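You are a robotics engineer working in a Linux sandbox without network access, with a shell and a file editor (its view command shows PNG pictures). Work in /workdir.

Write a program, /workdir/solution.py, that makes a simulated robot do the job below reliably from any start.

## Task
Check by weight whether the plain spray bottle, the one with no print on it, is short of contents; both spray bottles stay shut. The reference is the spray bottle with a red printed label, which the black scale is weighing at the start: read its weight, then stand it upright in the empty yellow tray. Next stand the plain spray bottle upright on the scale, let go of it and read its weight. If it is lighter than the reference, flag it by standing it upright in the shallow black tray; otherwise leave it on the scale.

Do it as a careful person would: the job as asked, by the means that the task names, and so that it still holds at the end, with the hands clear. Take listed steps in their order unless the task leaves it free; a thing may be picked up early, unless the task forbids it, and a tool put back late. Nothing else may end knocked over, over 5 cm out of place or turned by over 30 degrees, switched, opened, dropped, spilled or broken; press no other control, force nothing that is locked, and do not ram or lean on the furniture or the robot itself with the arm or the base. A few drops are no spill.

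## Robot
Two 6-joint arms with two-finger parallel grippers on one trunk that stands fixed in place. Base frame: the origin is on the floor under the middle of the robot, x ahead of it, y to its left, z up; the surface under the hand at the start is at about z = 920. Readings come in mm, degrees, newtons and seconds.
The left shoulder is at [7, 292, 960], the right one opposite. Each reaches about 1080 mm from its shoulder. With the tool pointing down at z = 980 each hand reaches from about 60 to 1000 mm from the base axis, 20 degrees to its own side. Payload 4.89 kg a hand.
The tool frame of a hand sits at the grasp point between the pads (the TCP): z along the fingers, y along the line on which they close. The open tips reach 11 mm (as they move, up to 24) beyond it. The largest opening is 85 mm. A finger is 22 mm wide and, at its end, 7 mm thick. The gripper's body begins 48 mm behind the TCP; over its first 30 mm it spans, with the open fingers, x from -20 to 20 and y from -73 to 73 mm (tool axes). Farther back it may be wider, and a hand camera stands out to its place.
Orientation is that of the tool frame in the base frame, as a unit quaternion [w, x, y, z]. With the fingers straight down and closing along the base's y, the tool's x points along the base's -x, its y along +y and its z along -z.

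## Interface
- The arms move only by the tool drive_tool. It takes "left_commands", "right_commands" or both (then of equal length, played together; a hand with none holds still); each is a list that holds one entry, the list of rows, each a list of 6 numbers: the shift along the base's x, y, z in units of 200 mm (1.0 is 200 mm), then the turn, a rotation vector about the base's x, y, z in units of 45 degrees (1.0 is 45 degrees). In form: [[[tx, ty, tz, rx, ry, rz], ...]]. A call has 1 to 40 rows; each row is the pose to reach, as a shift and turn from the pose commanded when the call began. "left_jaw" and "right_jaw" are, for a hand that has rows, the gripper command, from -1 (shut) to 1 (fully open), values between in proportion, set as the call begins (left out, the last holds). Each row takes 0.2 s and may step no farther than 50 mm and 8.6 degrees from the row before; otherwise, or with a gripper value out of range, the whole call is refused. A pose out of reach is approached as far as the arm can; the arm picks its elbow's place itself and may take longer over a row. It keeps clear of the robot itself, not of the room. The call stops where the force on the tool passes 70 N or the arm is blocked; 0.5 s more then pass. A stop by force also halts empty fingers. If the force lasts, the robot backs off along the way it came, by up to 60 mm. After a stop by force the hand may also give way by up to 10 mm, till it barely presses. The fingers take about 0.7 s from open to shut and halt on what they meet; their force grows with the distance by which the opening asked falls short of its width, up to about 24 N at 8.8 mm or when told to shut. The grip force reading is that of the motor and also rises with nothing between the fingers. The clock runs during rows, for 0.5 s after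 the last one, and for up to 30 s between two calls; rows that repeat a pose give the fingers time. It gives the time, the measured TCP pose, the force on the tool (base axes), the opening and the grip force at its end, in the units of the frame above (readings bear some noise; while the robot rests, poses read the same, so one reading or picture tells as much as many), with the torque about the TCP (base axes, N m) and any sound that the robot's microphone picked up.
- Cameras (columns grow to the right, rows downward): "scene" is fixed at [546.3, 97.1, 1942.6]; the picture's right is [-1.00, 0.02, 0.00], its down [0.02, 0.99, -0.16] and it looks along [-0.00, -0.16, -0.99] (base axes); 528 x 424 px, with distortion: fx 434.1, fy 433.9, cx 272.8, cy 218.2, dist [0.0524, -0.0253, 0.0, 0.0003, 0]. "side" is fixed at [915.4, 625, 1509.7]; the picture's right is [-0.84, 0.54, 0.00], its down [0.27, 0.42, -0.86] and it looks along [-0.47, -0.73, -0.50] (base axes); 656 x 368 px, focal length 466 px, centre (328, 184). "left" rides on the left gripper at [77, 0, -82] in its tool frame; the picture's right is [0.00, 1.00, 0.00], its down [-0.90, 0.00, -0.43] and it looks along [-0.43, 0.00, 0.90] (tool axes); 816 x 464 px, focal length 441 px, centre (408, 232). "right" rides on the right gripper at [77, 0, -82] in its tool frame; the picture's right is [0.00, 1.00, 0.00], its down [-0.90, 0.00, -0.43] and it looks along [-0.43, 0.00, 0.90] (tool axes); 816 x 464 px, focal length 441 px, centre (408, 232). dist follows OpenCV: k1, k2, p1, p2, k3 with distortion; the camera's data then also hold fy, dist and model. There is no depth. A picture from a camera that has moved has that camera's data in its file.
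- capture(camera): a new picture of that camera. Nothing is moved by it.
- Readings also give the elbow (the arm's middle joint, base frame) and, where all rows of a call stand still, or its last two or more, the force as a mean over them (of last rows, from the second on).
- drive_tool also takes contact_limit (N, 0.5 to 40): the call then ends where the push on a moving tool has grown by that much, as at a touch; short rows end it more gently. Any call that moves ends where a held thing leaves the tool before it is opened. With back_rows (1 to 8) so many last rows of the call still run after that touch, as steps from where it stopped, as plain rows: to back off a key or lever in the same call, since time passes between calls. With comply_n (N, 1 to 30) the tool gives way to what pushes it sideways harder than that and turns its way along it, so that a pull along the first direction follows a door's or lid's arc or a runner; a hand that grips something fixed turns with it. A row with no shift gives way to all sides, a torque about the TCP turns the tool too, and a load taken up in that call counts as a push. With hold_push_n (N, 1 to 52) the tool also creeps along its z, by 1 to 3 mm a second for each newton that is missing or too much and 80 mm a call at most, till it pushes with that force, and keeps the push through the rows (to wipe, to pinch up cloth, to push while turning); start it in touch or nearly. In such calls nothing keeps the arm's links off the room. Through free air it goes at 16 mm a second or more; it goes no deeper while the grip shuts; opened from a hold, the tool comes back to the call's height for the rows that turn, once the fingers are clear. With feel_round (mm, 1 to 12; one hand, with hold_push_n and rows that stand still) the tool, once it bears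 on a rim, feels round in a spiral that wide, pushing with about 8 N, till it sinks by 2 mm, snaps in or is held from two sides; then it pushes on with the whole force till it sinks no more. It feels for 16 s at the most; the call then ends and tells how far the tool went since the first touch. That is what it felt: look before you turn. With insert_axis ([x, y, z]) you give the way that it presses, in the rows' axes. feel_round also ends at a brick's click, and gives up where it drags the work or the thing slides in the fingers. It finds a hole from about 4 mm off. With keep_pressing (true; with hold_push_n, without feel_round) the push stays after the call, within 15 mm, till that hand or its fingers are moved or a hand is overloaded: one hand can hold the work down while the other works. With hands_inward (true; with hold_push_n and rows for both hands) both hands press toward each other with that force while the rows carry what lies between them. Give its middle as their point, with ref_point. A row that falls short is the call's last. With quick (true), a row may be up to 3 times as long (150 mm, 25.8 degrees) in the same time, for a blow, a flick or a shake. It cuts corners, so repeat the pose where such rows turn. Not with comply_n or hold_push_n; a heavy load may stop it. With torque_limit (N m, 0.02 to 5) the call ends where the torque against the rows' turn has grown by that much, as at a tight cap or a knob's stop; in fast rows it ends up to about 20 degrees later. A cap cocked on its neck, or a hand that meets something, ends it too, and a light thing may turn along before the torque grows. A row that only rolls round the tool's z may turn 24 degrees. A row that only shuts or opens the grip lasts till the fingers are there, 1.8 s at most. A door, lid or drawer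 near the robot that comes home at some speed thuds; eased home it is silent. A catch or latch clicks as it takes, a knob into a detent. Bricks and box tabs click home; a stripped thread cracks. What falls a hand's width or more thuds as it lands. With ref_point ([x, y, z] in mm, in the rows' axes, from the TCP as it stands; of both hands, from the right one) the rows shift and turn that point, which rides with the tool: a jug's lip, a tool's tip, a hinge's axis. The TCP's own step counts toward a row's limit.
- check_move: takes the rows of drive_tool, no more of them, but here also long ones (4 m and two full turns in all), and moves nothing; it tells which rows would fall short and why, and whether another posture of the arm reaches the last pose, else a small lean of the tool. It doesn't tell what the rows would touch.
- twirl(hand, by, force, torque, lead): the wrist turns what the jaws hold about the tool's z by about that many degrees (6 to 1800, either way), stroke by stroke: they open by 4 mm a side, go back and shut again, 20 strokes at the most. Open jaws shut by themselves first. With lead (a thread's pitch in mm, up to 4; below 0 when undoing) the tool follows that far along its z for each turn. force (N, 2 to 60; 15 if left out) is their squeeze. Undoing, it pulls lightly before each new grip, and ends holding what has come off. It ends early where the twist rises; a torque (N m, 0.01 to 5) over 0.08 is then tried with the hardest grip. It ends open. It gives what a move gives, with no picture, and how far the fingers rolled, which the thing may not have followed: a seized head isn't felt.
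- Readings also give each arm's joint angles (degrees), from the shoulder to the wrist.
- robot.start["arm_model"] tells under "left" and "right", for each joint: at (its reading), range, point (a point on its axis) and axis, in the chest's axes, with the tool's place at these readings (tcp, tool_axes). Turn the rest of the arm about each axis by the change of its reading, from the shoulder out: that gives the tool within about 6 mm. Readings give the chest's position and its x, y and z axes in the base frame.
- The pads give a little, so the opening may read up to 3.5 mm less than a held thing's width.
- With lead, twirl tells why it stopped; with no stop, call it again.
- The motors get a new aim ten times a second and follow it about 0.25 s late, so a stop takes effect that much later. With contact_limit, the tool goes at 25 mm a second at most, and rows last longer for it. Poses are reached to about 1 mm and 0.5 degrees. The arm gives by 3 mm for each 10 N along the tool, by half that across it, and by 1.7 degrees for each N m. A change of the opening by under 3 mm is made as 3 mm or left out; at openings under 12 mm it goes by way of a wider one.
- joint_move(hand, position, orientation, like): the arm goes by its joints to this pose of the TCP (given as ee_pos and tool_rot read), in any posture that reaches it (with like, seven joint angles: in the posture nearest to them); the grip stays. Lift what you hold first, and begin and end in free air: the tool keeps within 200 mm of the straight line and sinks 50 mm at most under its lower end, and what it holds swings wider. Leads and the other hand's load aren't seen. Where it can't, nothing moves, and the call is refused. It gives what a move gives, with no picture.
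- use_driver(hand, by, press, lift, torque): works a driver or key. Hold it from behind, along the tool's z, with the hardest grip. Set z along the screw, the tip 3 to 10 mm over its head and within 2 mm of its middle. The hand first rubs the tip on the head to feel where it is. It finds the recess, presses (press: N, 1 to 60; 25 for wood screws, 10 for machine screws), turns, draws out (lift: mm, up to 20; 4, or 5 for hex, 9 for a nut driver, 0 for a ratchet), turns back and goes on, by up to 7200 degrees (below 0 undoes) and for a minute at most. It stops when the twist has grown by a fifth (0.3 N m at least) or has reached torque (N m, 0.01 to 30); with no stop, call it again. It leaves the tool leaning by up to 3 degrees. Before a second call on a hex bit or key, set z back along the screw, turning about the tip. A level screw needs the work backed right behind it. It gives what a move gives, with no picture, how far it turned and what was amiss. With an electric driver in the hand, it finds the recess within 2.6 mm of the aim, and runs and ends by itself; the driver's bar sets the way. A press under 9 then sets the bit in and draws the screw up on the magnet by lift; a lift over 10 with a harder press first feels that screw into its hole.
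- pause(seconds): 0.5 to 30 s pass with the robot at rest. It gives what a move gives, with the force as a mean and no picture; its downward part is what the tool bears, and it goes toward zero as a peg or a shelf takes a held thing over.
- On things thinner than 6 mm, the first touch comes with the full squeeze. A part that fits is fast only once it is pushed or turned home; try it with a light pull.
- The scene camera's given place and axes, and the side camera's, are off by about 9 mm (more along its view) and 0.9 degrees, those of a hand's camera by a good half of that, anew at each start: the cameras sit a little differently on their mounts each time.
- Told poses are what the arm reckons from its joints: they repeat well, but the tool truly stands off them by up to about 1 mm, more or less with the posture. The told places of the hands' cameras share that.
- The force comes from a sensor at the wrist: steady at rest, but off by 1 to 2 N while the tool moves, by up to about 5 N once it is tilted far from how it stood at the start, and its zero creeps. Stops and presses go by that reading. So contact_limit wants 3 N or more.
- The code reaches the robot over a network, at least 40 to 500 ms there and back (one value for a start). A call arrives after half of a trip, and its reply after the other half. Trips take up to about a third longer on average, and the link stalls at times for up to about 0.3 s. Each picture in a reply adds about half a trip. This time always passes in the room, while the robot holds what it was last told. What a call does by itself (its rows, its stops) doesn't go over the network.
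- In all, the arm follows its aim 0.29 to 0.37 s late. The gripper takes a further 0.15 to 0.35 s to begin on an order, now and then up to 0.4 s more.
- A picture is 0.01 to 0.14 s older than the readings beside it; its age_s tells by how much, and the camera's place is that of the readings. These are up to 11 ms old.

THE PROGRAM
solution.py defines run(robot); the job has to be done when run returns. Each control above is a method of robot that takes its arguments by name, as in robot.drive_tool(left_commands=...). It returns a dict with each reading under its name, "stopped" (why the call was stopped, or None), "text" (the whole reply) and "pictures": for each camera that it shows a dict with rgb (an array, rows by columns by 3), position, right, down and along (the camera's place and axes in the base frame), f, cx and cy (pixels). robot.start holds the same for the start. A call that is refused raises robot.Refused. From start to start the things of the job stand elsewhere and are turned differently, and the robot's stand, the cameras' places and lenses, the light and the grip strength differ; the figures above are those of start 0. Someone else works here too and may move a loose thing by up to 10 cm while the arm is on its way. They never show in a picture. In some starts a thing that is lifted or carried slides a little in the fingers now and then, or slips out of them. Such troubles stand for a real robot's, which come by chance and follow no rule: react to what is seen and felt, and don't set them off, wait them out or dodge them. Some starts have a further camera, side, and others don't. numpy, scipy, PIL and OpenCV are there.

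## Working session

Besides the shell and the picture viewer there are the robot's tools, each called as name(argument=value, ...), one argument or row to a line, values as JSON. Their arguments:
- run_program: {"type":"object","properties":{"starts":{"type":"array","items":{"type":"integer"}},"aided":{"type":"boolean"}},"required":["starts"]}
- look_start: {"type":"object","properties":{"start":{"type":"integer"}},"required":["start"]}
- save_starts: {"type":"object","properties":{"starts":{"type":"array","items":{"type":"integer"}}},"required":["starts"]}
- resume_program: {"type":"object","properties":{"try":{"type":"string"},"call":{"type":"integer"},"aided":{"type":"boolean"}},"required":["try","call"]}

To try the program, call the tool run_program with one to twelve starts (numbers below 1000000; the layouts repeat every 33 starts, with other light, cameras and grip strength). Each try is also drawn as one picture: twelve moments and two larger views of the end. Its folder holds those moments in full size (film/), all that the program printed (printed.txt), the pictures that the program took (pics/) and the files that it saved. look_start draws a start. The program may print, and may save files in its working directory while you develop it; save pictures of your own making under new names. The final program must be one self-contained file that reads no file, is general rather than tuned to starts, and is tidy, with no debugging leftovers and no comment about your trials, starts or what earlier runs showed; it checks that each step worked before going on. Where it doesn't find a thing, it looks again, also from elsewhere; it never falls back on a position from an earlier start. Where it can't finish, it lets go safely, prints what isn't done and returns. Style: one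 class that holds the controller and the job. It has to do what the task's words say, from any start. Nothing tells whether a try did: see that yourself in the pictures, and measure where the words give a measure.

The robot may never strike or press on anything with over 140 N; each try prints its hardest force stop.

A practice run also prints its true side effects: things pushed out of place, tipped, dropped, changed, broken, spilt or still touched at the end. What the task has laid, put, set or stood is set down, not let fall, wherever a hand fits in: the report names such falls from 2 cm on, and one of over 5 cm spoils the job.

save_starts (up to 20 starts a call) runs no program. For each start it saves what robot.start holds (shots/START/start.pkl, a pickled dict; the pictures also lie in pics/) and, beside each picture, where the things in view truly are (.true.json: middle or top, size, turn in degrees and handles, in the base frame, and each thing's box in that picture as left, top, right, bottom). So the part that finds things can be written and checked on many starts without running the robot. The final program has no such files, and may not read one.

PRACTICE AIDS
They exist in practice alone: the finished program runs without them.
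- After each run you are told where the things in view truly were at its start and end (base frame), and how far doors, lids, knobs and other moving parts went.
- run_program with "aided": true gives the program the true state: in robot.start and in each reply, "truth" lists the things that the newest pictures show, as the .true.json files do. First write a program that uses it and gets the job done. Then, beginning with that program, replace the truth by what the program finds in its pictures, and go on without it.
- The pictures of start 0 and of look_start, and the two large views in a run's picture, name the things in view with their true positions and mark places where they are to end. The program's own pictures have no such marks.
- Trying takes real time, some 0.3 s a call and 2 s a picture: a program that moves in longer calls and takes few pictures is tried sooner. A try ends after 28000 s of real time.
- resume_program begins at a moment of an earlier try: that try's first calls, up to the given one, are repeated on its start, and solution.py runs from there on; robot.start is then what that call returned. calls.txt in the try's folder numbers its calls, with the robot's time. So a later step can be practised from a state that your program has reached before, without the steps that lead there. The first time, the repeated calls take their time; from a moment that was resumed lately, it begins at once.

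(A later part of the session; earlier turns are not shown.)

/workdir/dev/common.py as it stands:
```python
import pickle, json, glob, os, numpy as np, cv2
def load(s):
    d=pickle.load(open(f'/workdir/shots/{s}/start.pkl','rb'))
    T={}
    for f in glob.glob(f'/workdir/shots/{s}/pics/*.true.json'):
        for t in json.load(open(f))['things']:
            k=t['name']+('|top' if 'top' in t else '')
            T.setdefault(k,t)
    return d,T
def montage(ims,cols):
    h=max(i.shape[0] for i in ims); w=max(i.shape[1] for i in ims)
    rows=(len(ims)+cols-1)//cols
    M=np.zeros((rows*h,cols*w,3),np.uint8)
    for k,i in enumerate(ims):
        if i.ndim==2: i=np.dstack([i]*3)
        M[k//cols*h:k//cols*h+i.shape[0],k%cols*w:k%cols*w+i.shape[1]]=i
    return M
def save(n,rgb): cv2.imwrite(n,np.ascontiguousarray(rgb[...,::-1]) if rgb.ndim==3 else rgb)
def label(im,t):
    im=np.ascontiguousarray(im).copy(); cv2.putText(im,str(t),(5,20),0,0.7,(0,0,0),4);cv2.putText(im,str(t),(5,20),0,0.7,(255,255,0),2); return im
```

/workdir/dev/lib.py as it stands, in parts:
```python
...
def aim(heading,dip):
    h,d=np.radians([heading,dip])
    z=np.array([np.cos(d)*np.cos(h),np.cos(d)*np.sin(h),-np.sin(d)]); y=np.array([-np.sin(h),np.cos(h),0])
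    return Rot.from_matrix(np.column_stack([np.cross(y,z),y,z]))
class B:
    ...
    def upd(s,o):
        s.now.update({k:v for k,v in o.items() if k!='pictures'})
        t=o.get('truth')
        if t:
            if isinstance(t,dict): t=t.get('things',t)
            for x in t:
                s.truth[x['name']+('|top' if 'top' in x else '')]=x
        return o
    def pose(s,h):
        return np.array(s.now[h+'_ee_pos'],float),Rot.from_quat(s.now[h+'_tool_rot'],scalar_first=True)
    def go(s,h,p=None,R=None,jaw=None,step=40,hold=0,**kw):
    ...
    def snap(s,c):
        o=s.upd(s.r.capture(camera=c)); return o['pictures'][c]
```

run_program(
  starts=[0],
  aided=true,
)

```text
start 0: the program ran to its end; ended at 25 s after 19 calls; force stops 0; side effects: none; picture: runs/003_start0/film.png
truly, at the start (base frame, mm): labelled spray bottle middle [557.0, -275.0, 1049.0], turned -92.0 degrees; finished parts tray top [532.0, 198.0, 925.0], turned 64.0 degrees; plain spray bottle middle [783.0, -84.0, 1034.0], turned -98.0 degrees; bench scale pan top [558.0, -280.0, 939.0], turned -90.0 degrees; draining tray top [553.0, -72.0, 925.0], turned -96.0 degrees; spray head middle [557.0, -252.0, 1083.0], turned -92.0 degrees; labelled spray bottle trigger middle [558.0, -228.0, 1184.0], turned to -0.0 degrees (shut 0.0, open 20.0); stained paper towel middle [550.0, 113.0, 923.0], its own corners [[421.0, 258.0, 923.0], [410.0, -21.0, 923.0], [679.0, -31.0, 923.0], [688.0, 249.0, 923.0]], 100% lying open; finished parts tray middle [532.0, 198.0, 933.0], turned 64.0 degrees; silicone mat middle [568.0, 153.0, 921.0], its own corners [[420.0, 393.0, 921.0], [404.0, -76.0, 921.0], [716.0, -87.0, 921.0], [732.0, 382.0, 921.0]], 100% lying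 open; bench scale tare button middle [454.0, -334.0, 941.0], slid to -0.0 (shut 0.0, open 2.0); bench scale middle [540.0, -280.0, 930.0], turned -90.0 degrees; draining tray middle [553.0, -72.0, 932.0], turned -96.0 degrees; long paper towel middle [570.0, -331.0, 923.0], its own corners [[438.0, -94.0, 923.0], [418.0, -557.0, 923.0], [703.0, -568.0, 923.0], [722.0, -106.0, 923.0]], 100% lying open; silicone mat middle [566.0, -334.0, 921.0], its own corners [[421.0, -79.0, 921.0], [403.0, -577.0, 921.0], [711.0, -587.0, 921.0], [728.0, -91.0, 921.0]], 100% lying open; wrapped printer print key middle [723.0, -384.0, 993.0], slid to -0.0 (shut 0.0, open 2.0)
truly, at the end (base frame, mm): labelled spray bottle middle [557.0, -275.0, 1049.0], turned -92.0 degrees; finished parts tray top [532.0, 198.0, 925.0], turned 64.0 degrees; plain spray bottle middle [783.0, -84.0, 1034.0], turned -98.0 degrees; bench scale pan top [558.0, -280.0, 939.0], turned -90.0 degrees; draining tray top [553.0, -72.0, 925.0], turned -96.0 degrees; spray head middle [786.0, -62.0, 1068.0], turned -98.0 degrees; plain spray bottle trigger middle [789.0, -40.0, 1169.0], turned to -0.0 degrees (shut 0.0, open 20.0); labelled spray bottle trigger middle [558.0, -228.0, 1184.0], turned to -0.0 degrees (shut 0.0, open 20.0); spray head middle [557.0, -252.0, 1083.0], turned -92.0 degrees; draining tray middle [553.0, -72.0, 932.0], turned -96.0 degrees; wrapped printer resin vat middle [862.0, -303.0, 1114.0], turned -94.0 degrees; bench scale middle [540.0, -280.0, 930.0], turned -90.0 degrees; stained paper towel middle [550.0, 113.0, 923.0], its own corners [[421.0, 258.0, 923.0], [410.0, -21.0, 923.0], [679.0, -31.0, 923.0], [688.0, 249.0, 923.0]], 100% lying open; silicone mat middle [568.0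, 153.0, 921.0], its own corners [[420.0, 393.0, 921.0], [404.0, -76.0, 921.0], [716.0, -87.0, 921.0], [732.0, 382.0, 921.0]], 100% lying open; long paper towel middle [570.0, -331.0, 923.0], its own corners [[438.0, -94.0, 923.0], [418.0, -557.0, 923.0], [703.0, -568.0, 923.0], [722.0, -106.0, 923.0]], 100% lying open; wrapped printer print key middle [723.0, -384.0, 993.0], slid to -0.0 (shut 0.0, open 2.0)
truly, parts that move: labelled spray bottle trigger turns from 0 (shut) to 20 (open) degrees: -0 at the start, -0 to -0 on the way, -0 at the end; bench scale tare button slides from 0 (shut) to 2 (open) mm: -0 at the start, -0 to -0 on the way, -0 at the end; wrapped printer print key slides from 0 (shut) to 2 (open) mm: -0 at the start, -0 to -0 on the way, -0 at the end; plain spray bottle trigger turns from 0 (shut) to 20 (open) degrees: -0 at the start, -0 to -0 on the way, -0 at the end; wrapped printer arm key slides from 0 (shut) to 2 (open) mm: -0 at the start, -0 to -0 on the way, -0 at the end; wrapped printer confirm key slides from 0 (shut) to 2 (open) mm: -0 at the start, -0 to -0 on the way, -0 at the end
list'> ['labelled spray bottle', 'finished parts tray|top', 'plain spray bottle', 'bench scale pan|top', 'draining tray|top', 'spray head', 'labelled spray bottle trigger', 'stained paper towel', 'finished parts tray', 'silicone mat', 'bench scale tare button', 'bench scale', 'draining tray', 'long paper towel', 'wrapped printer print key']
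right -> [ 385. -280. 1300.] at [385.3, -280.2, 1299.9] F [-0.5, 0.3, -0.6] M [-0.03, -0.06, 0.02] w 85.2 0.1 q [1, -17, 0, 80, 64, 90, 1] None t 1.4 []
right -> [ 357. -275. 1120.] at [356.9, -275.6, 1120.2] F [-2.1, 1.1, 0.6] M [-0.13, -0.08, -0.14] w 85.2 0.1 q [6, -51, 0, 154, 167, 96, 3] None t 4.2 []
clock: 4.2
left_ee_pos: [461.7, 108.8, 1189.1]
left_tool_rot: [0.0, 0.0, 1.0, 0.0]
left_contact_force: [0.2, 0.1, -0.8]
left_moment: [-0.01, 0.02, 0.01]
left_gripper_width: 85.2
left_finger_force: 0.0
left_joint angles: [22.5, 0.1, 0.0, 83.1, 83.3, 90.0, 22.5]
left_elbow: [58.0, 413.1, 1385.0]
right_ee_pos: [356.9, -275.6, 1120.2]
right_tool_rot: [0.531, -0.001, 0.848, 0.002]
right_contact_force: [-2.1, 1.1, 0.6]
right_moment: [-0.13, -0.08, -0.14]
right_gripper_width: 85.2
right_finger_force: 0.1
right_joint angles: [6.4, -51.0, 0.0, 154.5, 167.4, 95.6, 2.8]
right_elbow: [-269.0, -450.1, 1226.9]
right joints allow a turn about the tool's z of: [170.0, -170.0]
chest position: [0.2, 0.1, 960.1]
chest axes: [[1.0, 0.0, 0.0], [0.0, 1.0, 0.0], [0.0, 0.0, 1.0]]
right -> [ 437. -275. 1140.] at [437.1, -274.2, 1139.8] F [-2.6, 0.8, 0.4] M [-0.1, -0.15, -0.11] w 85.2 0.1 q [4, -33, 0, 147, 178, 93, 2] None t 6.1 []
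left -> [ 380.  200. 1300.] at [379.9, 199.8, 1300.0] F [0.5, -0.1, -1.1] M [0.02, 0.08, 0.0] w 85.2 0.0 q [14, -12, 0, 77, 65, 90, 14] None t 8.3 []
left -> [ 387.   55. 1200.] at [387.2, 54.8, 1199.9] F [2.1, 0.9, -0.7] M [-0.06, 0.1, -0.22] w 85.2 0.1 q [2, -21, 0, 120, 104, 26, -85] None t 12.4 []
left -> [ 380.  300. 1300.] at [379.3, 300.8, 1300.4] F [0.0, -0.2, -0.2] M [0.03, -0.02, 0.01] w 85.2 0.1 q [-3, -19, 0, 82, 63, 90, -3] None t 17.6 []
right -> [ 407.  -84. 1140.] at [406.3, -83.9, 1140.0] F [-1.5, 0.2, 0.1] M [-0.05, -0.16, -0.01] w 85.2 0.1 q [47, -7, 0, 130, 178, 131, 25] None t 19.5 []
right -> [ 583.  -84. 1120.] at [583.7, -84.7, 1119.9] F [-2.4, 1.0, -0.5] M [-0.11, -0.26, -0.12] w 85.2 0.0 q [30, 10, 0, 118, 188, 117, 14] None t 21.8 []
right -> [ 663.  -84. 1120.] at [663.1, -83.2, 1119.8] F [-2.2, 1.1, 0.0] M [-0.13, -0.17, -0.14] w 85.2 0.1 q [26, 17, 0, 108, 187, 113, 12] None t 23.4 []
```

```bash
cd /workdir; ls runs/003_start0 runs/003_start0/pics; cat runs/003_start0/calls.txt | cut -c1-200| head -8; cd dev; python3 -c "
from common import *
fs=sorted(glob.glob('../runs/003_start0/pics/*.png'))
fs=[f for f in fs if '000_' not in f]
save('m0.png',montage([label(cv2.imread(f)[...,::-1],f[-14:]) for f in fs if 'right' in f or 'left' in f],2))
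save('m1.png',montage([label(cv2.imread(f)[...,::-1],f[-14:]) for f in fs if not('right' in f or 'left' in f)],2))
"
```

```text
runs/003_start0:
calls.txt
film
film.png
pics
printed.txt
solution.py

runs/003_start0/pics:
000_left.json
000_left.png
000_right.json
000_right.png
000_scene.json
000_scene.png
000_side.json
000_side.png
003_right.json
003_right.png
006_right.json
006_right.png
010_left.json
010_left.png
011_side.json
011_side.png
012_scene.json
012_scene.png
016_right.json
016_right.png
018_right.json
018_right.png
020_right.json
020_right.png
021_side.json
021_side.png
022_scene.json
022_scene.png
1 1.4 s drive_tool
2 4.2 s drive_tool
3 4.5 s capture
4 6.1 s drive_tool
5 6.3 s capture
6 8.3 s drive_tool
7 12.4 s drive_tool
8 12.7 s capture
```

View /workdir/dev/m0.png

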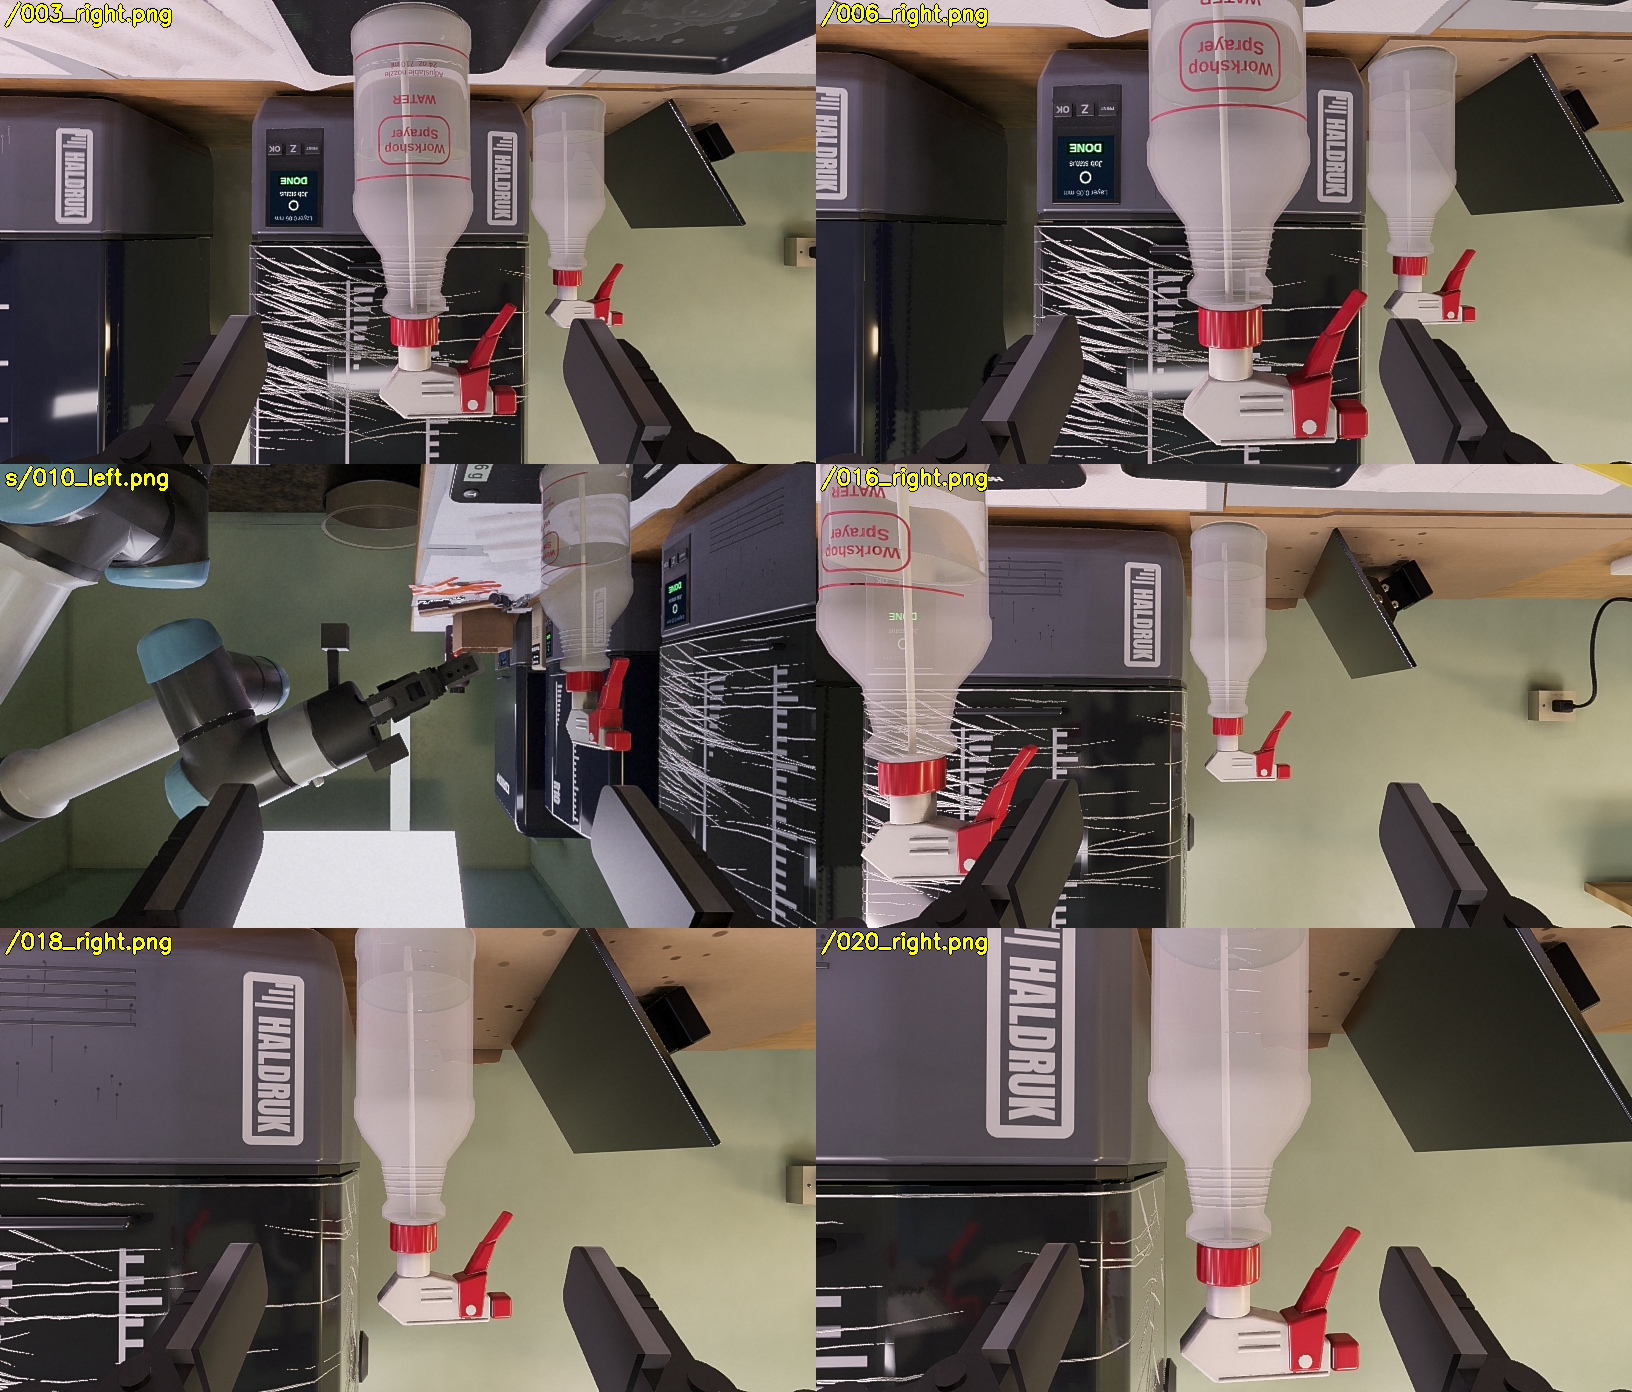

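View /workdir/dev/m1.png

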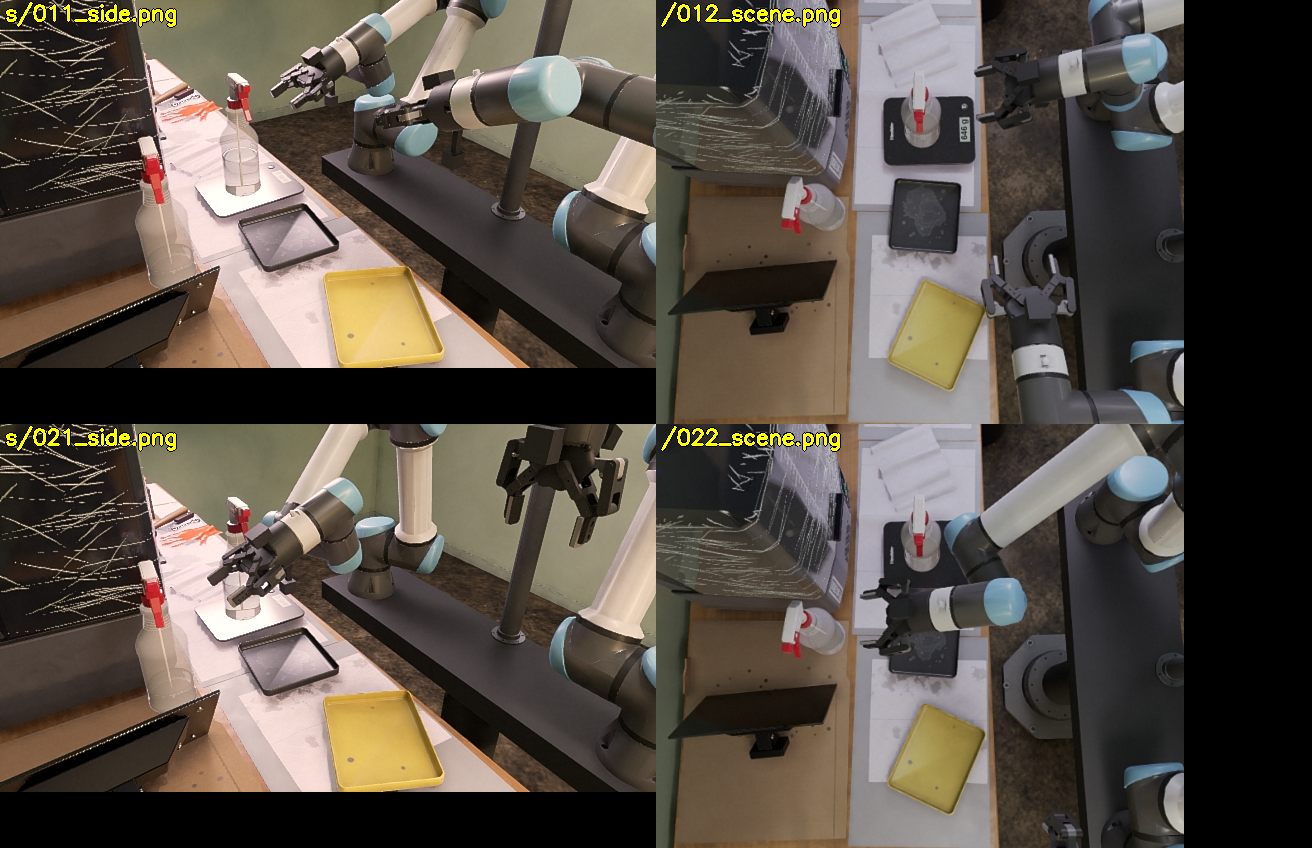

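```bash
cd /workdir/dev; cat >> common.py <<'E'
def pic(f):
    p=json.load(open(f[:-4]+'.json')); p={k:(np.array(v) if isinstance(v,list) else v) for k,v in p.items()}
    p['rgb']=np.ascontiguousarray(cv2.imread(f)[...,::-1]); return p
def project(p,X):
    d=np.asarray(X,float)-p['position']; z=d@p['along']; x=d@p['right']/z; y=d@p['down']/z
    if 'dist' in p:
        k1,k2,p1,p2,k3=p['dist']; r=x*x+y*y; g=1+r*(k1+r*(k2+r*k3))
        x,y=x*g+2*p1*x*y+p2*(r+2*x*x),y*g+p1*(r+2*y*y)+2*p2*x*y
    return np.stack([p['cx']+p['f']*x,p['cy']+p.get('fy',p['f'])*y],-1)
def plane(p,o,u,v,w,h):
    a,b=np.meshgrid(np.arange(w),np.arange(h))
    uv=project(p,np.array(o)+a[...,None]*np.array(u)+b[...,None]*np.array(v)).astype(np.float32)
    return cv2.remap(p['rgb'],uv[...,0],uv[...,1],cv2.INTER_CUBIC)
E
python3 -c "
from common import *
ims=[]
for f,c,z0 in [('003',(557,-275),939),('006',(557,-275),939),('020',(783,-84),924)]:
    p=pic(f'../runs/003_start0/pics/{f}_right.png')
    im=plane(p,[c[0],c[1]+100,z0+290],[0,-1/3,0],[0,0,-1/3],480,900)
    for z in range(0,290,10):
        y=(290-z)*3; cv2.line(im,(0,y),(15,y),(0,255,255),1); cv2.putText(im,str(z),(17,y+4),0,.4,(0,255,255))
        for x in range(-60,101,10): cv2.circle(im,((100-x)*3,y),1,(0,255,0) if x else (0,0,255),-1)
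    ims.append(im)
p=pic('../runs/003_start0/pics/010_left.png')
im=plane(p,[437.1-260,-274.2,1139.8+200],[1/1.5,0,0],[0,0,-1/1.5],660,600)
for x in range(-260,180,20):
  for z in range(-200,200,20): cv2.circle(im,(int((x+260)*1.5),int((200-z)*1.5)),1 if x or z else 3,(0,255,0),-1)
ims.append(im)
save('m0.png',np.hstack([np.pad(i,((0,900-i.shape[0]),(0,0),(0,0))) for i in ims]))
"
```

```text
(no output)
```

View /workdir/dev/m0.png

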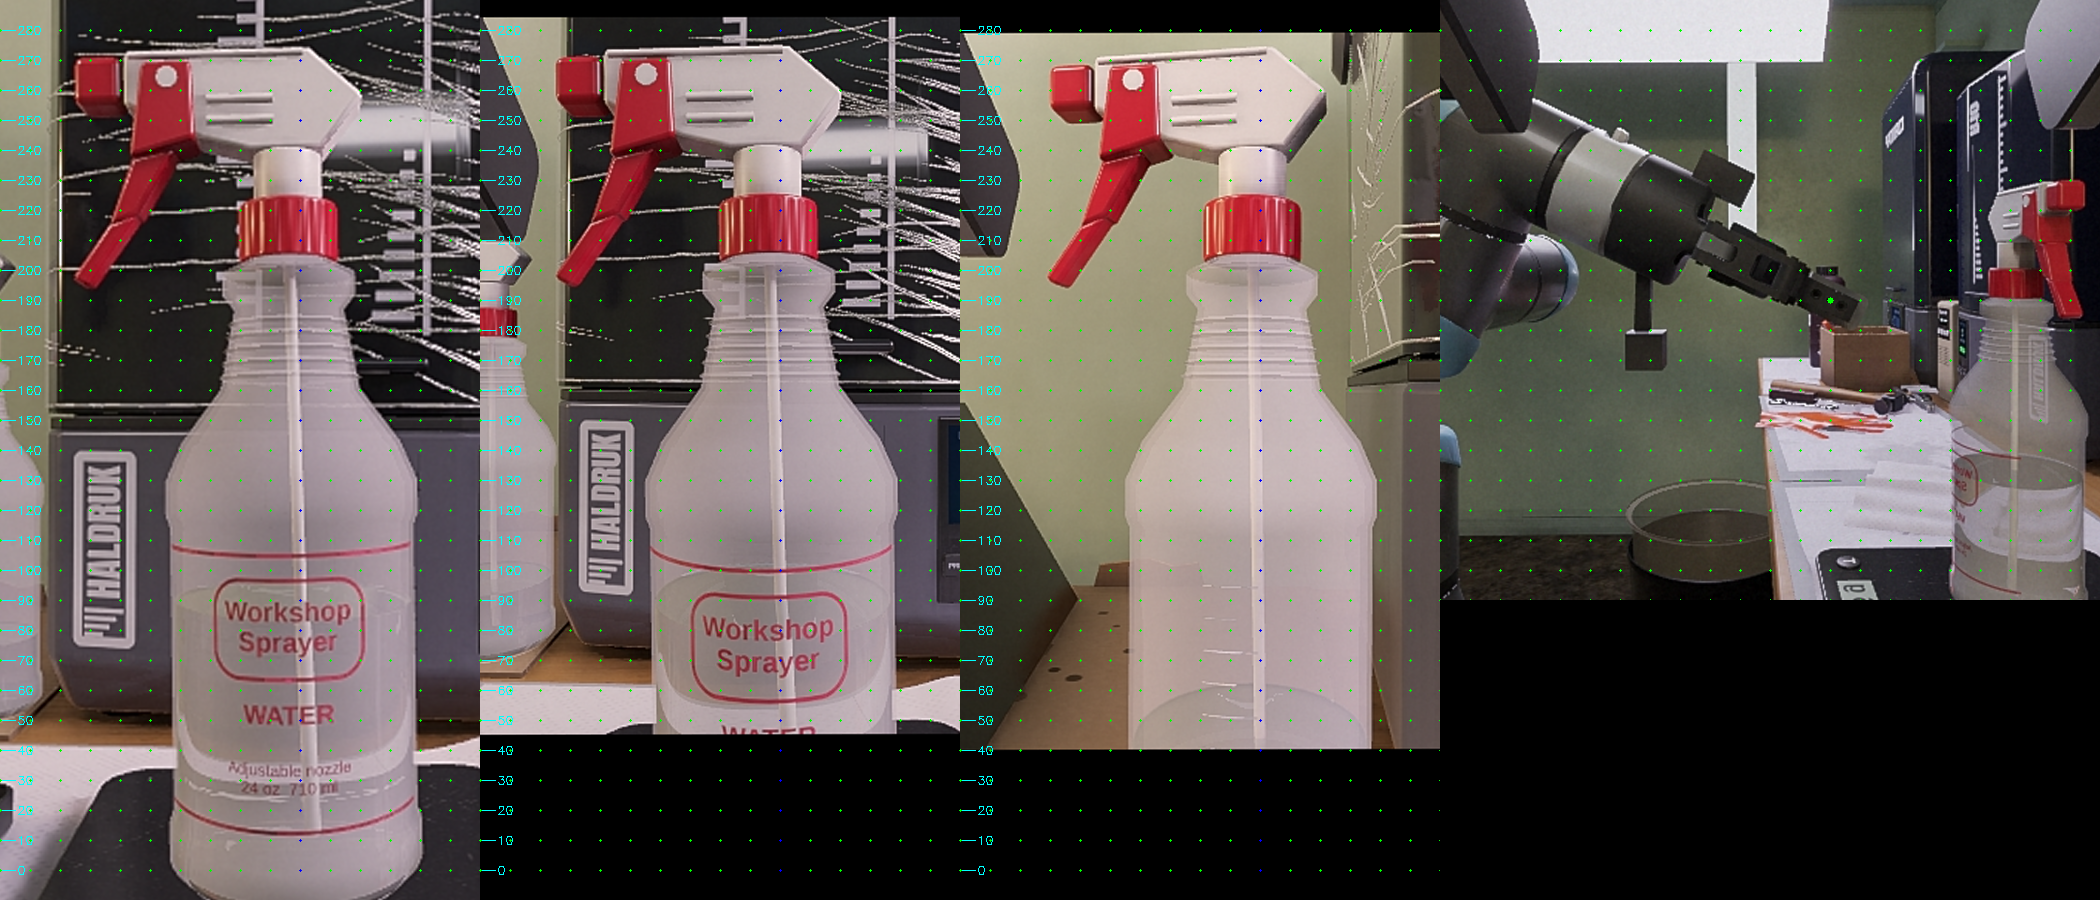

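```bash
cd /workdir/dev; python3 -c "
from common import *
ims=[]
for s,z in [(4,1090),(14,1090),(5,1090),(26,1090),(19,1000),(31,930)]:
    d,T=load(s); P=np.array(T['plain spray bottle']['centre'])
    p=d['pictures']['scene']
    im=plane(p,[P[0]+150,P[1]+300,z],[0,-1,0],[-1,0,0],600,500)
    for x in range(-350,151,50):
        for y in range(-300,301,50): cv2.circle(im,(300-y,150-x),2,(0,255,0) if x or y else (0,0,255),-1)
    ims.append(label(im,f'{s} z{z} cam {(p[\"position\"]-P).round()[:2]}'))
save('m0.png',montage(ims,3))
"
```

```text
(no output)
```

View /workdir/dev/m0.png

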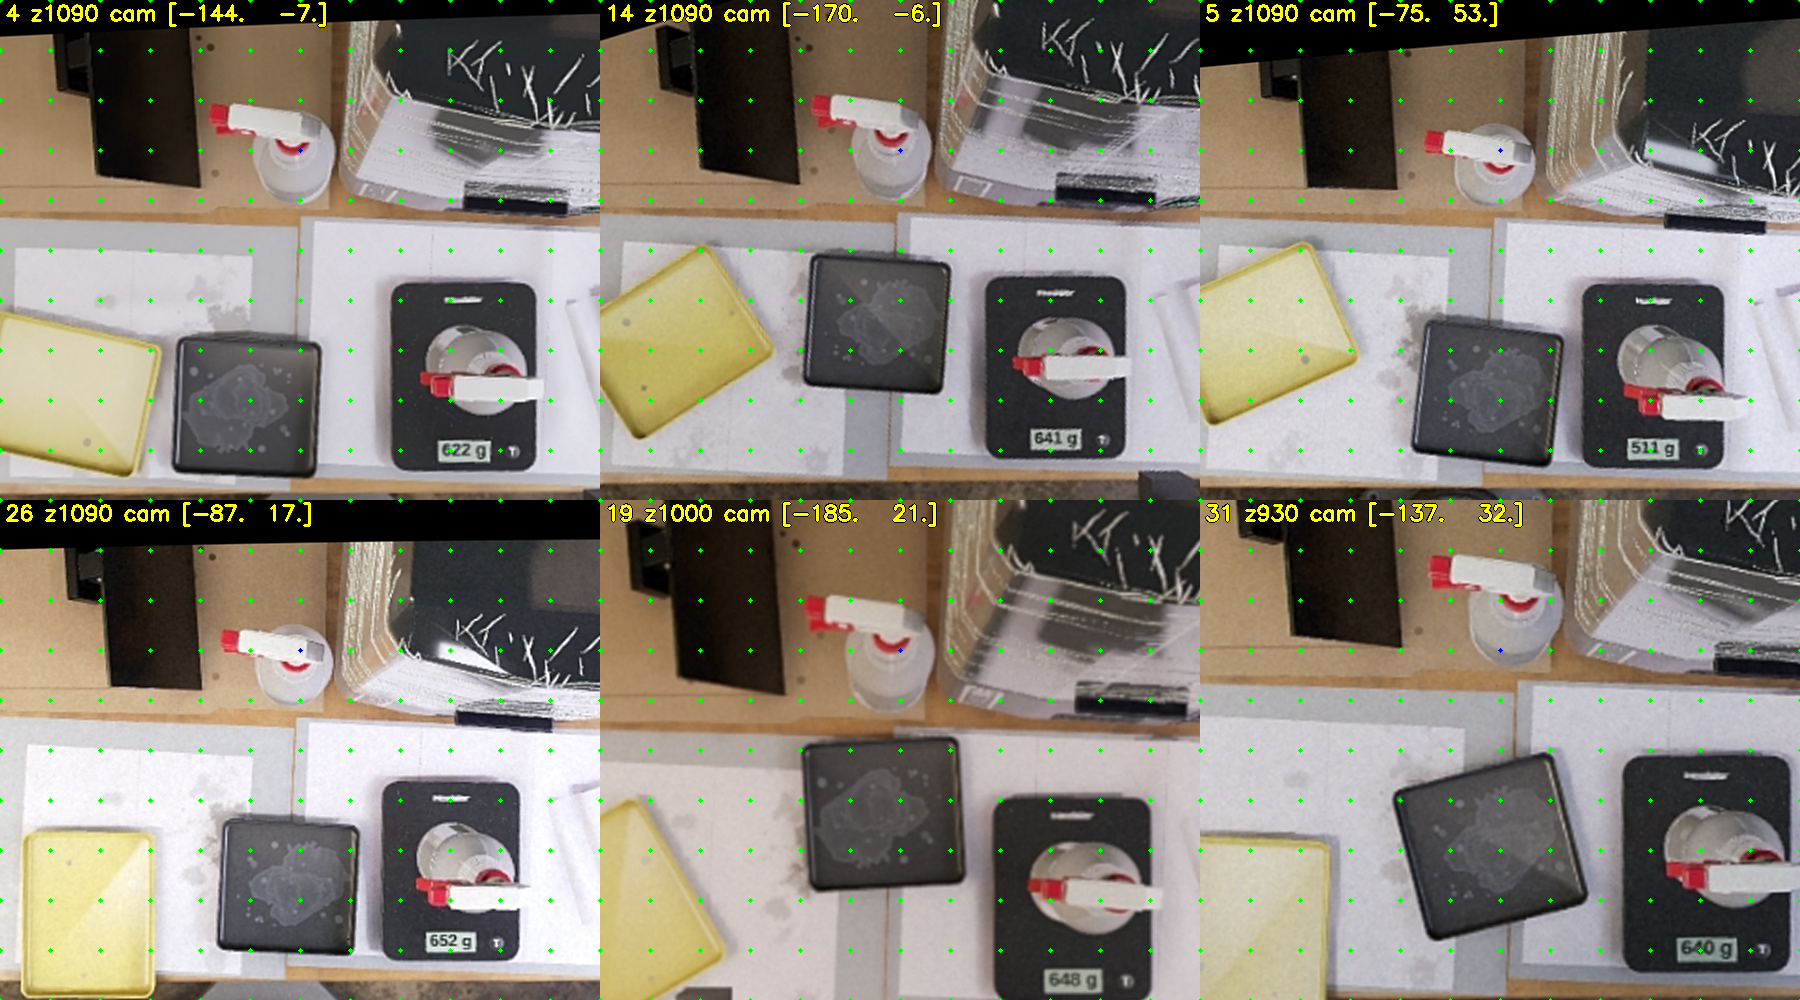

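```bash
cd /workdir; cat dev/lib.py > solution.py; cat >> solution.py <<'E'
def jaw(w): return w/85*2-1
def run(robot):
    b=B(robot)
    def T(n):
        b.snap('scene'); t=b.truth[n]; print('   truth',n,t.get('centre',t.get('top')),t.get('yaw'),t.get('tilt'),t.get('foot_top_z'))
        return np.array(t.get('centre',t.get('top')))
    for h in ('left','right'):
        p,R=b.pose(h); b.go(h,[p[0],p[1],1310])
    b.go('left',[300,480,1310])
    b.snap('left')
    L=T('labelled spray bottle'); S=T('bench scale pan|top')
    def read():
        b.go('right',[S[0]-160,S[1],1200],aim(0,90)); b.snap('right'); b.upd(robot.pause(seconds=1)); b.snap('right')
    b.go('right',[S[0]-160,S[1],1310]); read()
    def fwd(h): return np.array([np.cos(np.radians(h)),np.sin(np.radians(h)),0])
    def pick(n,h):
        c=T(n); g=c+[0,0,66]
        b.go('right',g-110*fwd(h)+[0,0,20],aim(h,25.5),jaw=jaw(62)); b.snap('right')
        c=T(n); g=c+[0,0,66]
        b.go('right',g-70*fwd(h))
        b.go('right',g,contact_limit=6); b.snap('right')
        b.go('right',jaw=-1,hold=3); b.snap('right')
        o=b.upd(robot.pause(seconds=.5)); print(o['right_contact_force'])
        b.go('right',[g[0],g[1],962+176],step=15)
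        o=b.upd(robot.pause(seconds=.5)); print(o['right_contact_force']); b.snap('right'); T(n)
    def place(n,t,h):
        t=T(t)
        b.go('right',[t[0],t[1],962+176],aim(h,25.5),step=25); b.snap('right'); T(n)
        b.go('right',[t[0],t[1],t[2]+160],contact_limit=5,step=5); T(n)
        b.go('right',jaw=jaw(70),hold=3); 
        p,R=b.pose('right'); b.go('right',p-110*fwd(h)+[0,0,20]); b.snap('right'); T(n)
    pick('labelled spray bottle',-8)
    place('labelled spray bottle','finished parts tray|top',15)
    P=T('plain spray bottle')
    p,R=b.pose('right'); b.go('right',[p[0]-30,P[1]+40,1150],aim(-10,25.5))
    pick('plain spray bottle',-20)
    p,R=b.pose('right'); b.go('right',p-110*fwd(-20),step=25)
    place('plain spray bottle','bench scale pan|top',-8)
    read()
E
```

```text
(no output)
```

run_program(
  starts=[0],
  aided=true,
)

```text
start 0: the program ran to its end; ended at 80 s after 66 calls; force stops 0; side effects: drain tray was pushed out of place; done tray was pushed out of place; hex key was pushed out of place; picture: runs/004_start0/film.png
truly, at the start (base frame, mm): labelled spray bottle middle [557.0, -275.0, 1049.0], turned -92.0 degrees; finished parts tray top [532.0, 198.0, 925.0], turned 64.0 degrees; plain spray bottle middle [783.0, -84.0, 1034.0], turned -98.0 degrees; bench scale pan top [558.0, -280.0, 939.0], turned -90.0 degrees; draining tray top [553.0, -72.0, 925.0], turned -96.0 degrees; spray head middle [557.0, -252.0, 1083.0], turned -92.0 degrees; labelled spray bottle trigger middle [558.0, -228.0, 1184.0], turned to -0.0 degrees (shut 0.0, open 20.0); stained paper towel middle [550.0, 113.0, 923.0], its own corners [[421.0, 258.0, 923.0], [410.0, -21.0, 923.0], [679.0, -31.0, 923.0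], [688.0, 249.0, 923.0]], 100% lying open; finished parts tray middle [532.0, 198.0, 933.0], turned 64.0 degrees; silicone mat middle [568.0, 153.0, 921.0], its own corners [[420.0, 393.0, 921.0], [404.0, -76.0, 921.0], [716.0, -87.0, 921.0], [732.0, 382.0, 921.0]], 100% lying open; bench scale tare button middle [454.0, -334.0, 941.0], slid to -0.0 (shut 0.0, open 2.0); bench scale middle [540.0, -280.0, 930.0], turned -90.0 degrees; draining tray middle [553.0, -72.0, 932.0], turned -96.0 degrees; long paper towel middle [570.0, -331.0, 923.0], its own corners [[438.0, -94.0, 923.0], [418.0, -557.0, 923.0], [703.0, -568.0, 923.0], [722.0, -106.0, 923.0]], 100% lying open; silicone mat middle [566.0, -334.0, 921.0], its own corners [[421.0, -79.0, 921.0], [403.0, -577.0, 921.0], [711.0, -587.0, 921.0], [728.0, -91.0, 921.0]], 100% lying open; wrapped printer print key middle [723.0, -384.0, 993.0], slid to -0.0 (shut 0.0, open 2.0)
truly, at the end (base frame, mm): labelled spray bottle middle [510.0, 192.0, 1033.0], turned -80.0 degrees; finished parts tray top [522.0, 508.0, 922.0], turned 82.0 degrees; plain spray bottle middle [557.0, -277.0, 1049.0], turned -86.0 degrees; bench scale pan top [558.0, -279.0, 939.0], turned -90.0 degrees; draining tray top [528.0, 317.0, 925.0], turned -100.0 degrees; spray head middle [556.0, -254.0, 1083.0], turned -86.0 degrees; plain spray bottle trigger middle [554.0, -230.0, 1184.0], turned to -0.0 degrees (shut 0.0, open 20.0); bench scale tare button middle [454.0, -334.0, 941.0], slid to -0.0 (shut 0.0, open 2.0); bench scale middle [540.0, -280.0, 930.0], turned -90.0 degrees; long paper towel middle [570.0, -331.0, 923.0], its own corners [[438.0, -94.0, 923.0], [418.0, -557.0, 923.0], [703.0, -568.0, 923.0], [722.0, -106.0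, 923.0]], 100% lying open; silicone mat middle [566.0, -334.0, 921.0], its own corners [[421.0, -79.0, 921.0], [403.0, -577.0, 921.0], [711.0, -587.0, 921.0], [728.0, -91.0, 921.0]], 100% lying open; labelled spray bottle trigger middle [502.0, 236.0, 1168.0], turned to -0.0 degrees (shut 0.0, open 20.0); spray head middle [506.0, 214.0, 1067.0], turned -80.0 degrees; creased paper towel middle [574.0, -510.0, 928.0], its own corners [[466.0, -449.0, 923.0], [534.0, -629.0, 929.0], [682.0, -570.0, 923.0], [615.0, -392.0, 931.0]], 97% lying open; finished parts tray middle [522.0, 508.0, 930.0], turned 82.0 degrees
truly, parts that move: labelled spray bottle trigger turns from 0 (shut) to 20 (open) degrees: -0 at the start, -0 to -0 on the way, -0 at the end; bench scale tare button slides from 0 (shut) to 2 (open) mm: -0 at the start, -0 to -0 on the way, -0 at the end; wrapped printer print key slides from 0 (shut) to 2 (open) mm: -0 at the start, -0 to -0 on the way, -0 at the end; wrapped printer hood turns from 0 (shut) to 84 (open) degrees: -0 at the start, -0 to -0 on the way, -0 at the end; wrapped printer arm key slides from 0 (shut) to 2 (open) mm: -0 at the start, -0 to -0 on the way, -0 at the end; wrapped printer confirm key slides from 0 (shut) to 2 (open) mm: -0 at the start, -0 to -0 on the way, -0 at the end; plain spray bottle trigger turns from 0 (shut) to 20 (open) degrees: -0 at the start, -0 to -0 on the way, -0 at the end
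-0.23] w 70.9 0.0 q [55, -1, 0, 121, 161, 145, 44] None t 44.5 []
   truth plain spray bottle [783.0, -84.0, 1034.0] -98.0 0 [924.0, 1144.0]
right -> [ 680.  -46. 1120.] at [679.8, -46.4, 1119.6] F [-1.9, 1.6, -0.2] M [-0.15, -0.15, -0.09] w 61.6 0.0 q [35, 27, 0, 93, 170, 138, 31] None t 47.5 []
   truth plain spray bottle [783.0, -84.0, 1034.0] -98.0 0 [924.0, 1144.0]
right -> [ 717.  -60. 1100.] at [717.4, -59.8, 1099.6] F [-1.6, 0.8, 0.0] M [-0.1, -0.12, 0.0] w 61.6 0.0 q [32, 31, 0, 90, 173, 135, 28] None t 49.6 []
right -> [ 783.  -84. 1100.] at [782.6, -83.8, 1100.9] F [-1.3, 1.7, -0.2] M [-0.17, -0.11, -0.14] w 61.6 0.0 q [27, 35, 0, 83, 173, 132, 24] None t 53.3 []
right -> [ 783.  -84. 1101.] at [782.3, -83.9, 1101.1] F [-2.0, 1.5, 2.2] M [-0.15, -0.22, -0.13] w 43.9 23.5 q [27, 35, 0, 83, 173, 131, 24] None t 56.0 []
[-1.6, 1.6, 2.4]
right -> [ 783.  -84. 1138.] at [783.3, -84.2, 1137.4] F [-1.2, 0.5, -2.9] M [-0.11, -0.16, -0.02] w 43.9 23.2 q [27, 33, 0, 81, 169, 131, 24] None t 59.1 []
[-1.1, 1.0, -3.5]
   truth plain spray bottle [784.0, -85.0, 1070.0] -98.0 0 [960.0, 1180.0]
right -> [ 680.  -46. 1137.] at [680.2, -46.9, 1137.0] F [-0.7, 1.7, -2.9] M [-0.17, -0.13, -0.17] w 43.9 23.5 q [35, 26, 0, 92, 168, 138, 31] None t 63.0 []
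   truth bench scale pan|top [558.0, -279.0, 939.0] -90.0 None None
right -> [ 558. -279. 1138.] at [558.2, -278.5, 1137.9] F [-1.7, 1.4, -2.7] M [-0.14, -0.17, -0.15] w 43.9 23.4 q [7, -8, 0, 134, 189, 104, 7] None t 66.4 []
   truth plain spray bottle [557.0, -278.0, 1071.0] -86.0 0 [961.0, 1181.0]
right -> [ 558. -279. 1099.] at [557.7, -279.2, 1117.3] F [-1.1, 2.1, 1.1] M [-0.2, -0.14, -0.14] w 43.9 23.6 q [7, -6, 0, 136, 194, 104, 7] stopped in row 7 (right hand): the force on the tool changed by as much as was asked; the commanded pose now lies on the row's line, as far along as the tool got t 69.3 []
   truth plain spray bottle [558.0, -279.0, 1050.0] -86.0 0 [940.0, 1160.0]
right -> [ 558. -279. 1117.] at [557.7, -279.2, 1117.4] F [-1.9, 1.6, 0.2] M [-0.14, -0.1, -0.15] w 70.5 0.0 q [7, -6, 0, 136, 194, 104, 7] None t 71.8 []
right -> [ 449. -264. 1137.] at [448.6, -264.1, 1137.1] F [-0.6, 0.8, -0.2] M [-0.08, -0.08, -0.09] w 70.5 0.0 q [15, -23, 0, 144, 183, 111, 10] None t 73.3 []
   truth plain spray bottle [557.0, -277.0, 1049.0] -86.0 1 [938.0, 1160.0]
right -> [ 398. -280. 1200.] at [398.1, -279.4, 1200.5] F [0.1, 0.5, -0.3] M [-0.06, 0.03, 0.01] w 70.5 0.0 q [1, -19, 0, 97, 78, 90, 1] None t 76.9 []
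```

```bash
cd /workdir; cut -c1-210 runs/004_start0/printed.txt | head -32
```

```text
left -> [ 462.  109. 1310.] at [461.0, 109.2, 1310.5] F [-0.3, -0.1, -0.6] M [0.01, -0.05, 0.0] w 85.2 0.2 q [22, 5, 0, 60, 65, 90, 22] None t 1.6 []
right -> [ 485. -280. 1310.] at [484.8, -280.2, 1309.8] F [-0.3, 0.2, -0.6] M [-0.04, -0.06, 0.01] w 85.2 0.0 q [1, -4, 0, 68, 65, 90, 1] None t 2.8 []
left -> [ 300.  480. 1310.] at [300.3, 479.3, 1310.3] F [0.2, -0.3, -1.2] M [0.04, 0.02, 0.0] w 85.2 0.0 q [-47, -30, 0, 85, 55, 90, -47] None t 5.9 []
   truth labelled spray bottle [557.0, -275.0, 1049.0] -92.0 1 [938.0, 1160.0]
   truth bench scale pan|top [558.0, -280.0, 939.0] -90.0 None None
right -> [ 398. -280. 1310.] at [398.2, -279.9, 1310.1] F [0.0, 0.1, -0.2] M [-0.01, 0.01, 0.0] w 85.2 0.0 q [1, -15, 0, 77, 63, 90, 1] None t 8.5 []
right -> [ 398. -280. 1200.] at [397.8, -280.0, 1200.4] F [-0.1, -0.6, 0.3] M [0.09, -0.03, 0.02] w 85.2 0.1 q [1, -20, 0, 98, 78, 90, 1] None t 10.0 []
   truth labelled spray bottle [557.0, -275.0, 1049.0] -92.0 1 [938.0, 1160.0]
right -> [ 448. -260. 1135.] at [448.3, -260.2, 1134.9] F [-2.2, 0.8, 0.2] M [-0.09, -0.14, -0.05] w 62.0 0.1 q [16, -23, 0, 144, 183, 112, 12] None t 15.7 []
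   truth labelled spray bottle [557.0, -275.0, 1049.0] -92.0 1 [938.0, 1160.0]
right -> [ 488. -265. 1115.] at [488.3, -265.1, 1114.8] F [-1.5, 0.6, 0.1] M [-0.1, -0.11, -0.04] w 62.0 0.0 q [13, -15, 0, 142, 190, 109, 10] None t 17.7 []
right -> [ 557. -275. 1115.] at [556.8, -274.8, 1115.1] F [-2.4, 0.9, 0.0] M [-0.12, -0.16, -0.07] w 62.0 0.1 q [8, -6, 0, 136, 193, 104, 8] None t 21.4 []
right -> [ 557. -275. 1115.] at [556.6, -274.5, 1115.3] F [-2.5, 2.4, 0.9] M [-0.18, -0.06, -0.15] w 45.2 23.7 q [8, -6, 0, 136, 194, 105, 8] None t 24.0 []
[-2.6, 1.8, 0.7]
right -> [ 557. -275. 1138.] at [556.6, -275.1, 1138.7] F [-1.9, 1.8, -0.4] M [-0.15, -0.18, -0.11] w 43.9 23.9 q [8, -8, 0, 134, 189, 104, 7] None t 27.8 []
[-1.9, 1.9, -0.3]
   truth labelled spray bottle [555.0, -272.0, 1051.0] -89.0 2 [939.0, 1162.0]
   truth finished parts tray|top [532.0, 198.0, 925.0] 64.0 None None
right -> [ 532.  198. 1138.] at [532.2, 197.8, 1136.6] F [-1.7, -0.9, -2.0] M [-0.3, -0.1, -0.11] w 43.9 23.5 q [52, 28, 0, 89, 176, 123, 18] None t 35.1 []
   truth labelled spray bottle [526.0, 195.0, 1049.0] -65.0 3 [936.0, 1161.0]
right -> [ 532.  198. 1085.] at [532.5, 197.3, 1135.9] F [-3.5, 0.5, -1.9] M [-0.08, -0.18, -0.19] w 43.9 23.2 q [52, 29, 0, 89, 176, 123, 19] stopped in row 3 (right hand): the force on the tool changed by as 
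   truth labelled spray bottle [527.0, 195.0, 1048.0] -66.0 3 [935.0, 1160.0]
right -> [ 532.  197. 1136.] at [532.7, 197.2, 1135.9] F [-1.7, 0.0, 0.3] M [-0.11, -0.1, -0.13] w 70.5 0.0 q [52, 29, 0, 88, 176, 123, 18] None t 39.6 []
right -> [ 426.  169. 1156.] at [426.9, 169.4, 1155.3] F [-1.8, 1.3, 0.0] M [-0.13, -0.15, -0.23] w 70.9 0.0 q [60, 19, 0, 99, 174, 130, 23] None t 41.1 []
   truth labelled spray bottle [510.0, 192.0, 1033.0] -80.0 0 [923.0, 1143.0]
   truth plain spray bottle [783.0, -84.0, 1034.0] -98.0 0 [924.0, 1144.0]
right -> [ 397.  -44. 1150.] at [396.3, -44.5, 1150.3] F [-1.8, 2.2, -0.5] M [-0.19, -0.19, -0.23] w 70.9 0.0 q [55, -1, 0, 121, 161, 145, 44] None t 44.5 []
   truth plain spray bottle [783.0, -84.0, 1034.0] -98.0 0 [924.0, 1144.0]
right -> [ 680.  -46. 1120.] at [679.8, -46.4, 1119.6] F [-1.9, 1.6, -0.2] M [-0.15, -0.15, -0.09] w 61.6 0.0 q [35, 27, 0, 93, 170, 138, 31] None t 47.5 []
   truth plain spray bottle [783.0, -84.0, 1034.0] -98.0 0 [924.0, 1144.0]
right -> [ 717.  -60. 1100.] at [717.4, -59.8, 1099.6] F [-1.6, 0.8, 0.0] M [-0.1, -0.12, 0.0] w 61.6 0.0 q [32, 31, 0, 90, 173, 135, 28] None t 49.6 []
right -> [ 783.  -84. 1100.] at [782.6, -83.8, 1100.9] F [-1.3, 1.7, -0.2] M [-0.17, -0.11, -0.14] w 61.6 0.0 q [27, 35, 0, 83, 173, 132, 24] None t 53.3 []
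```

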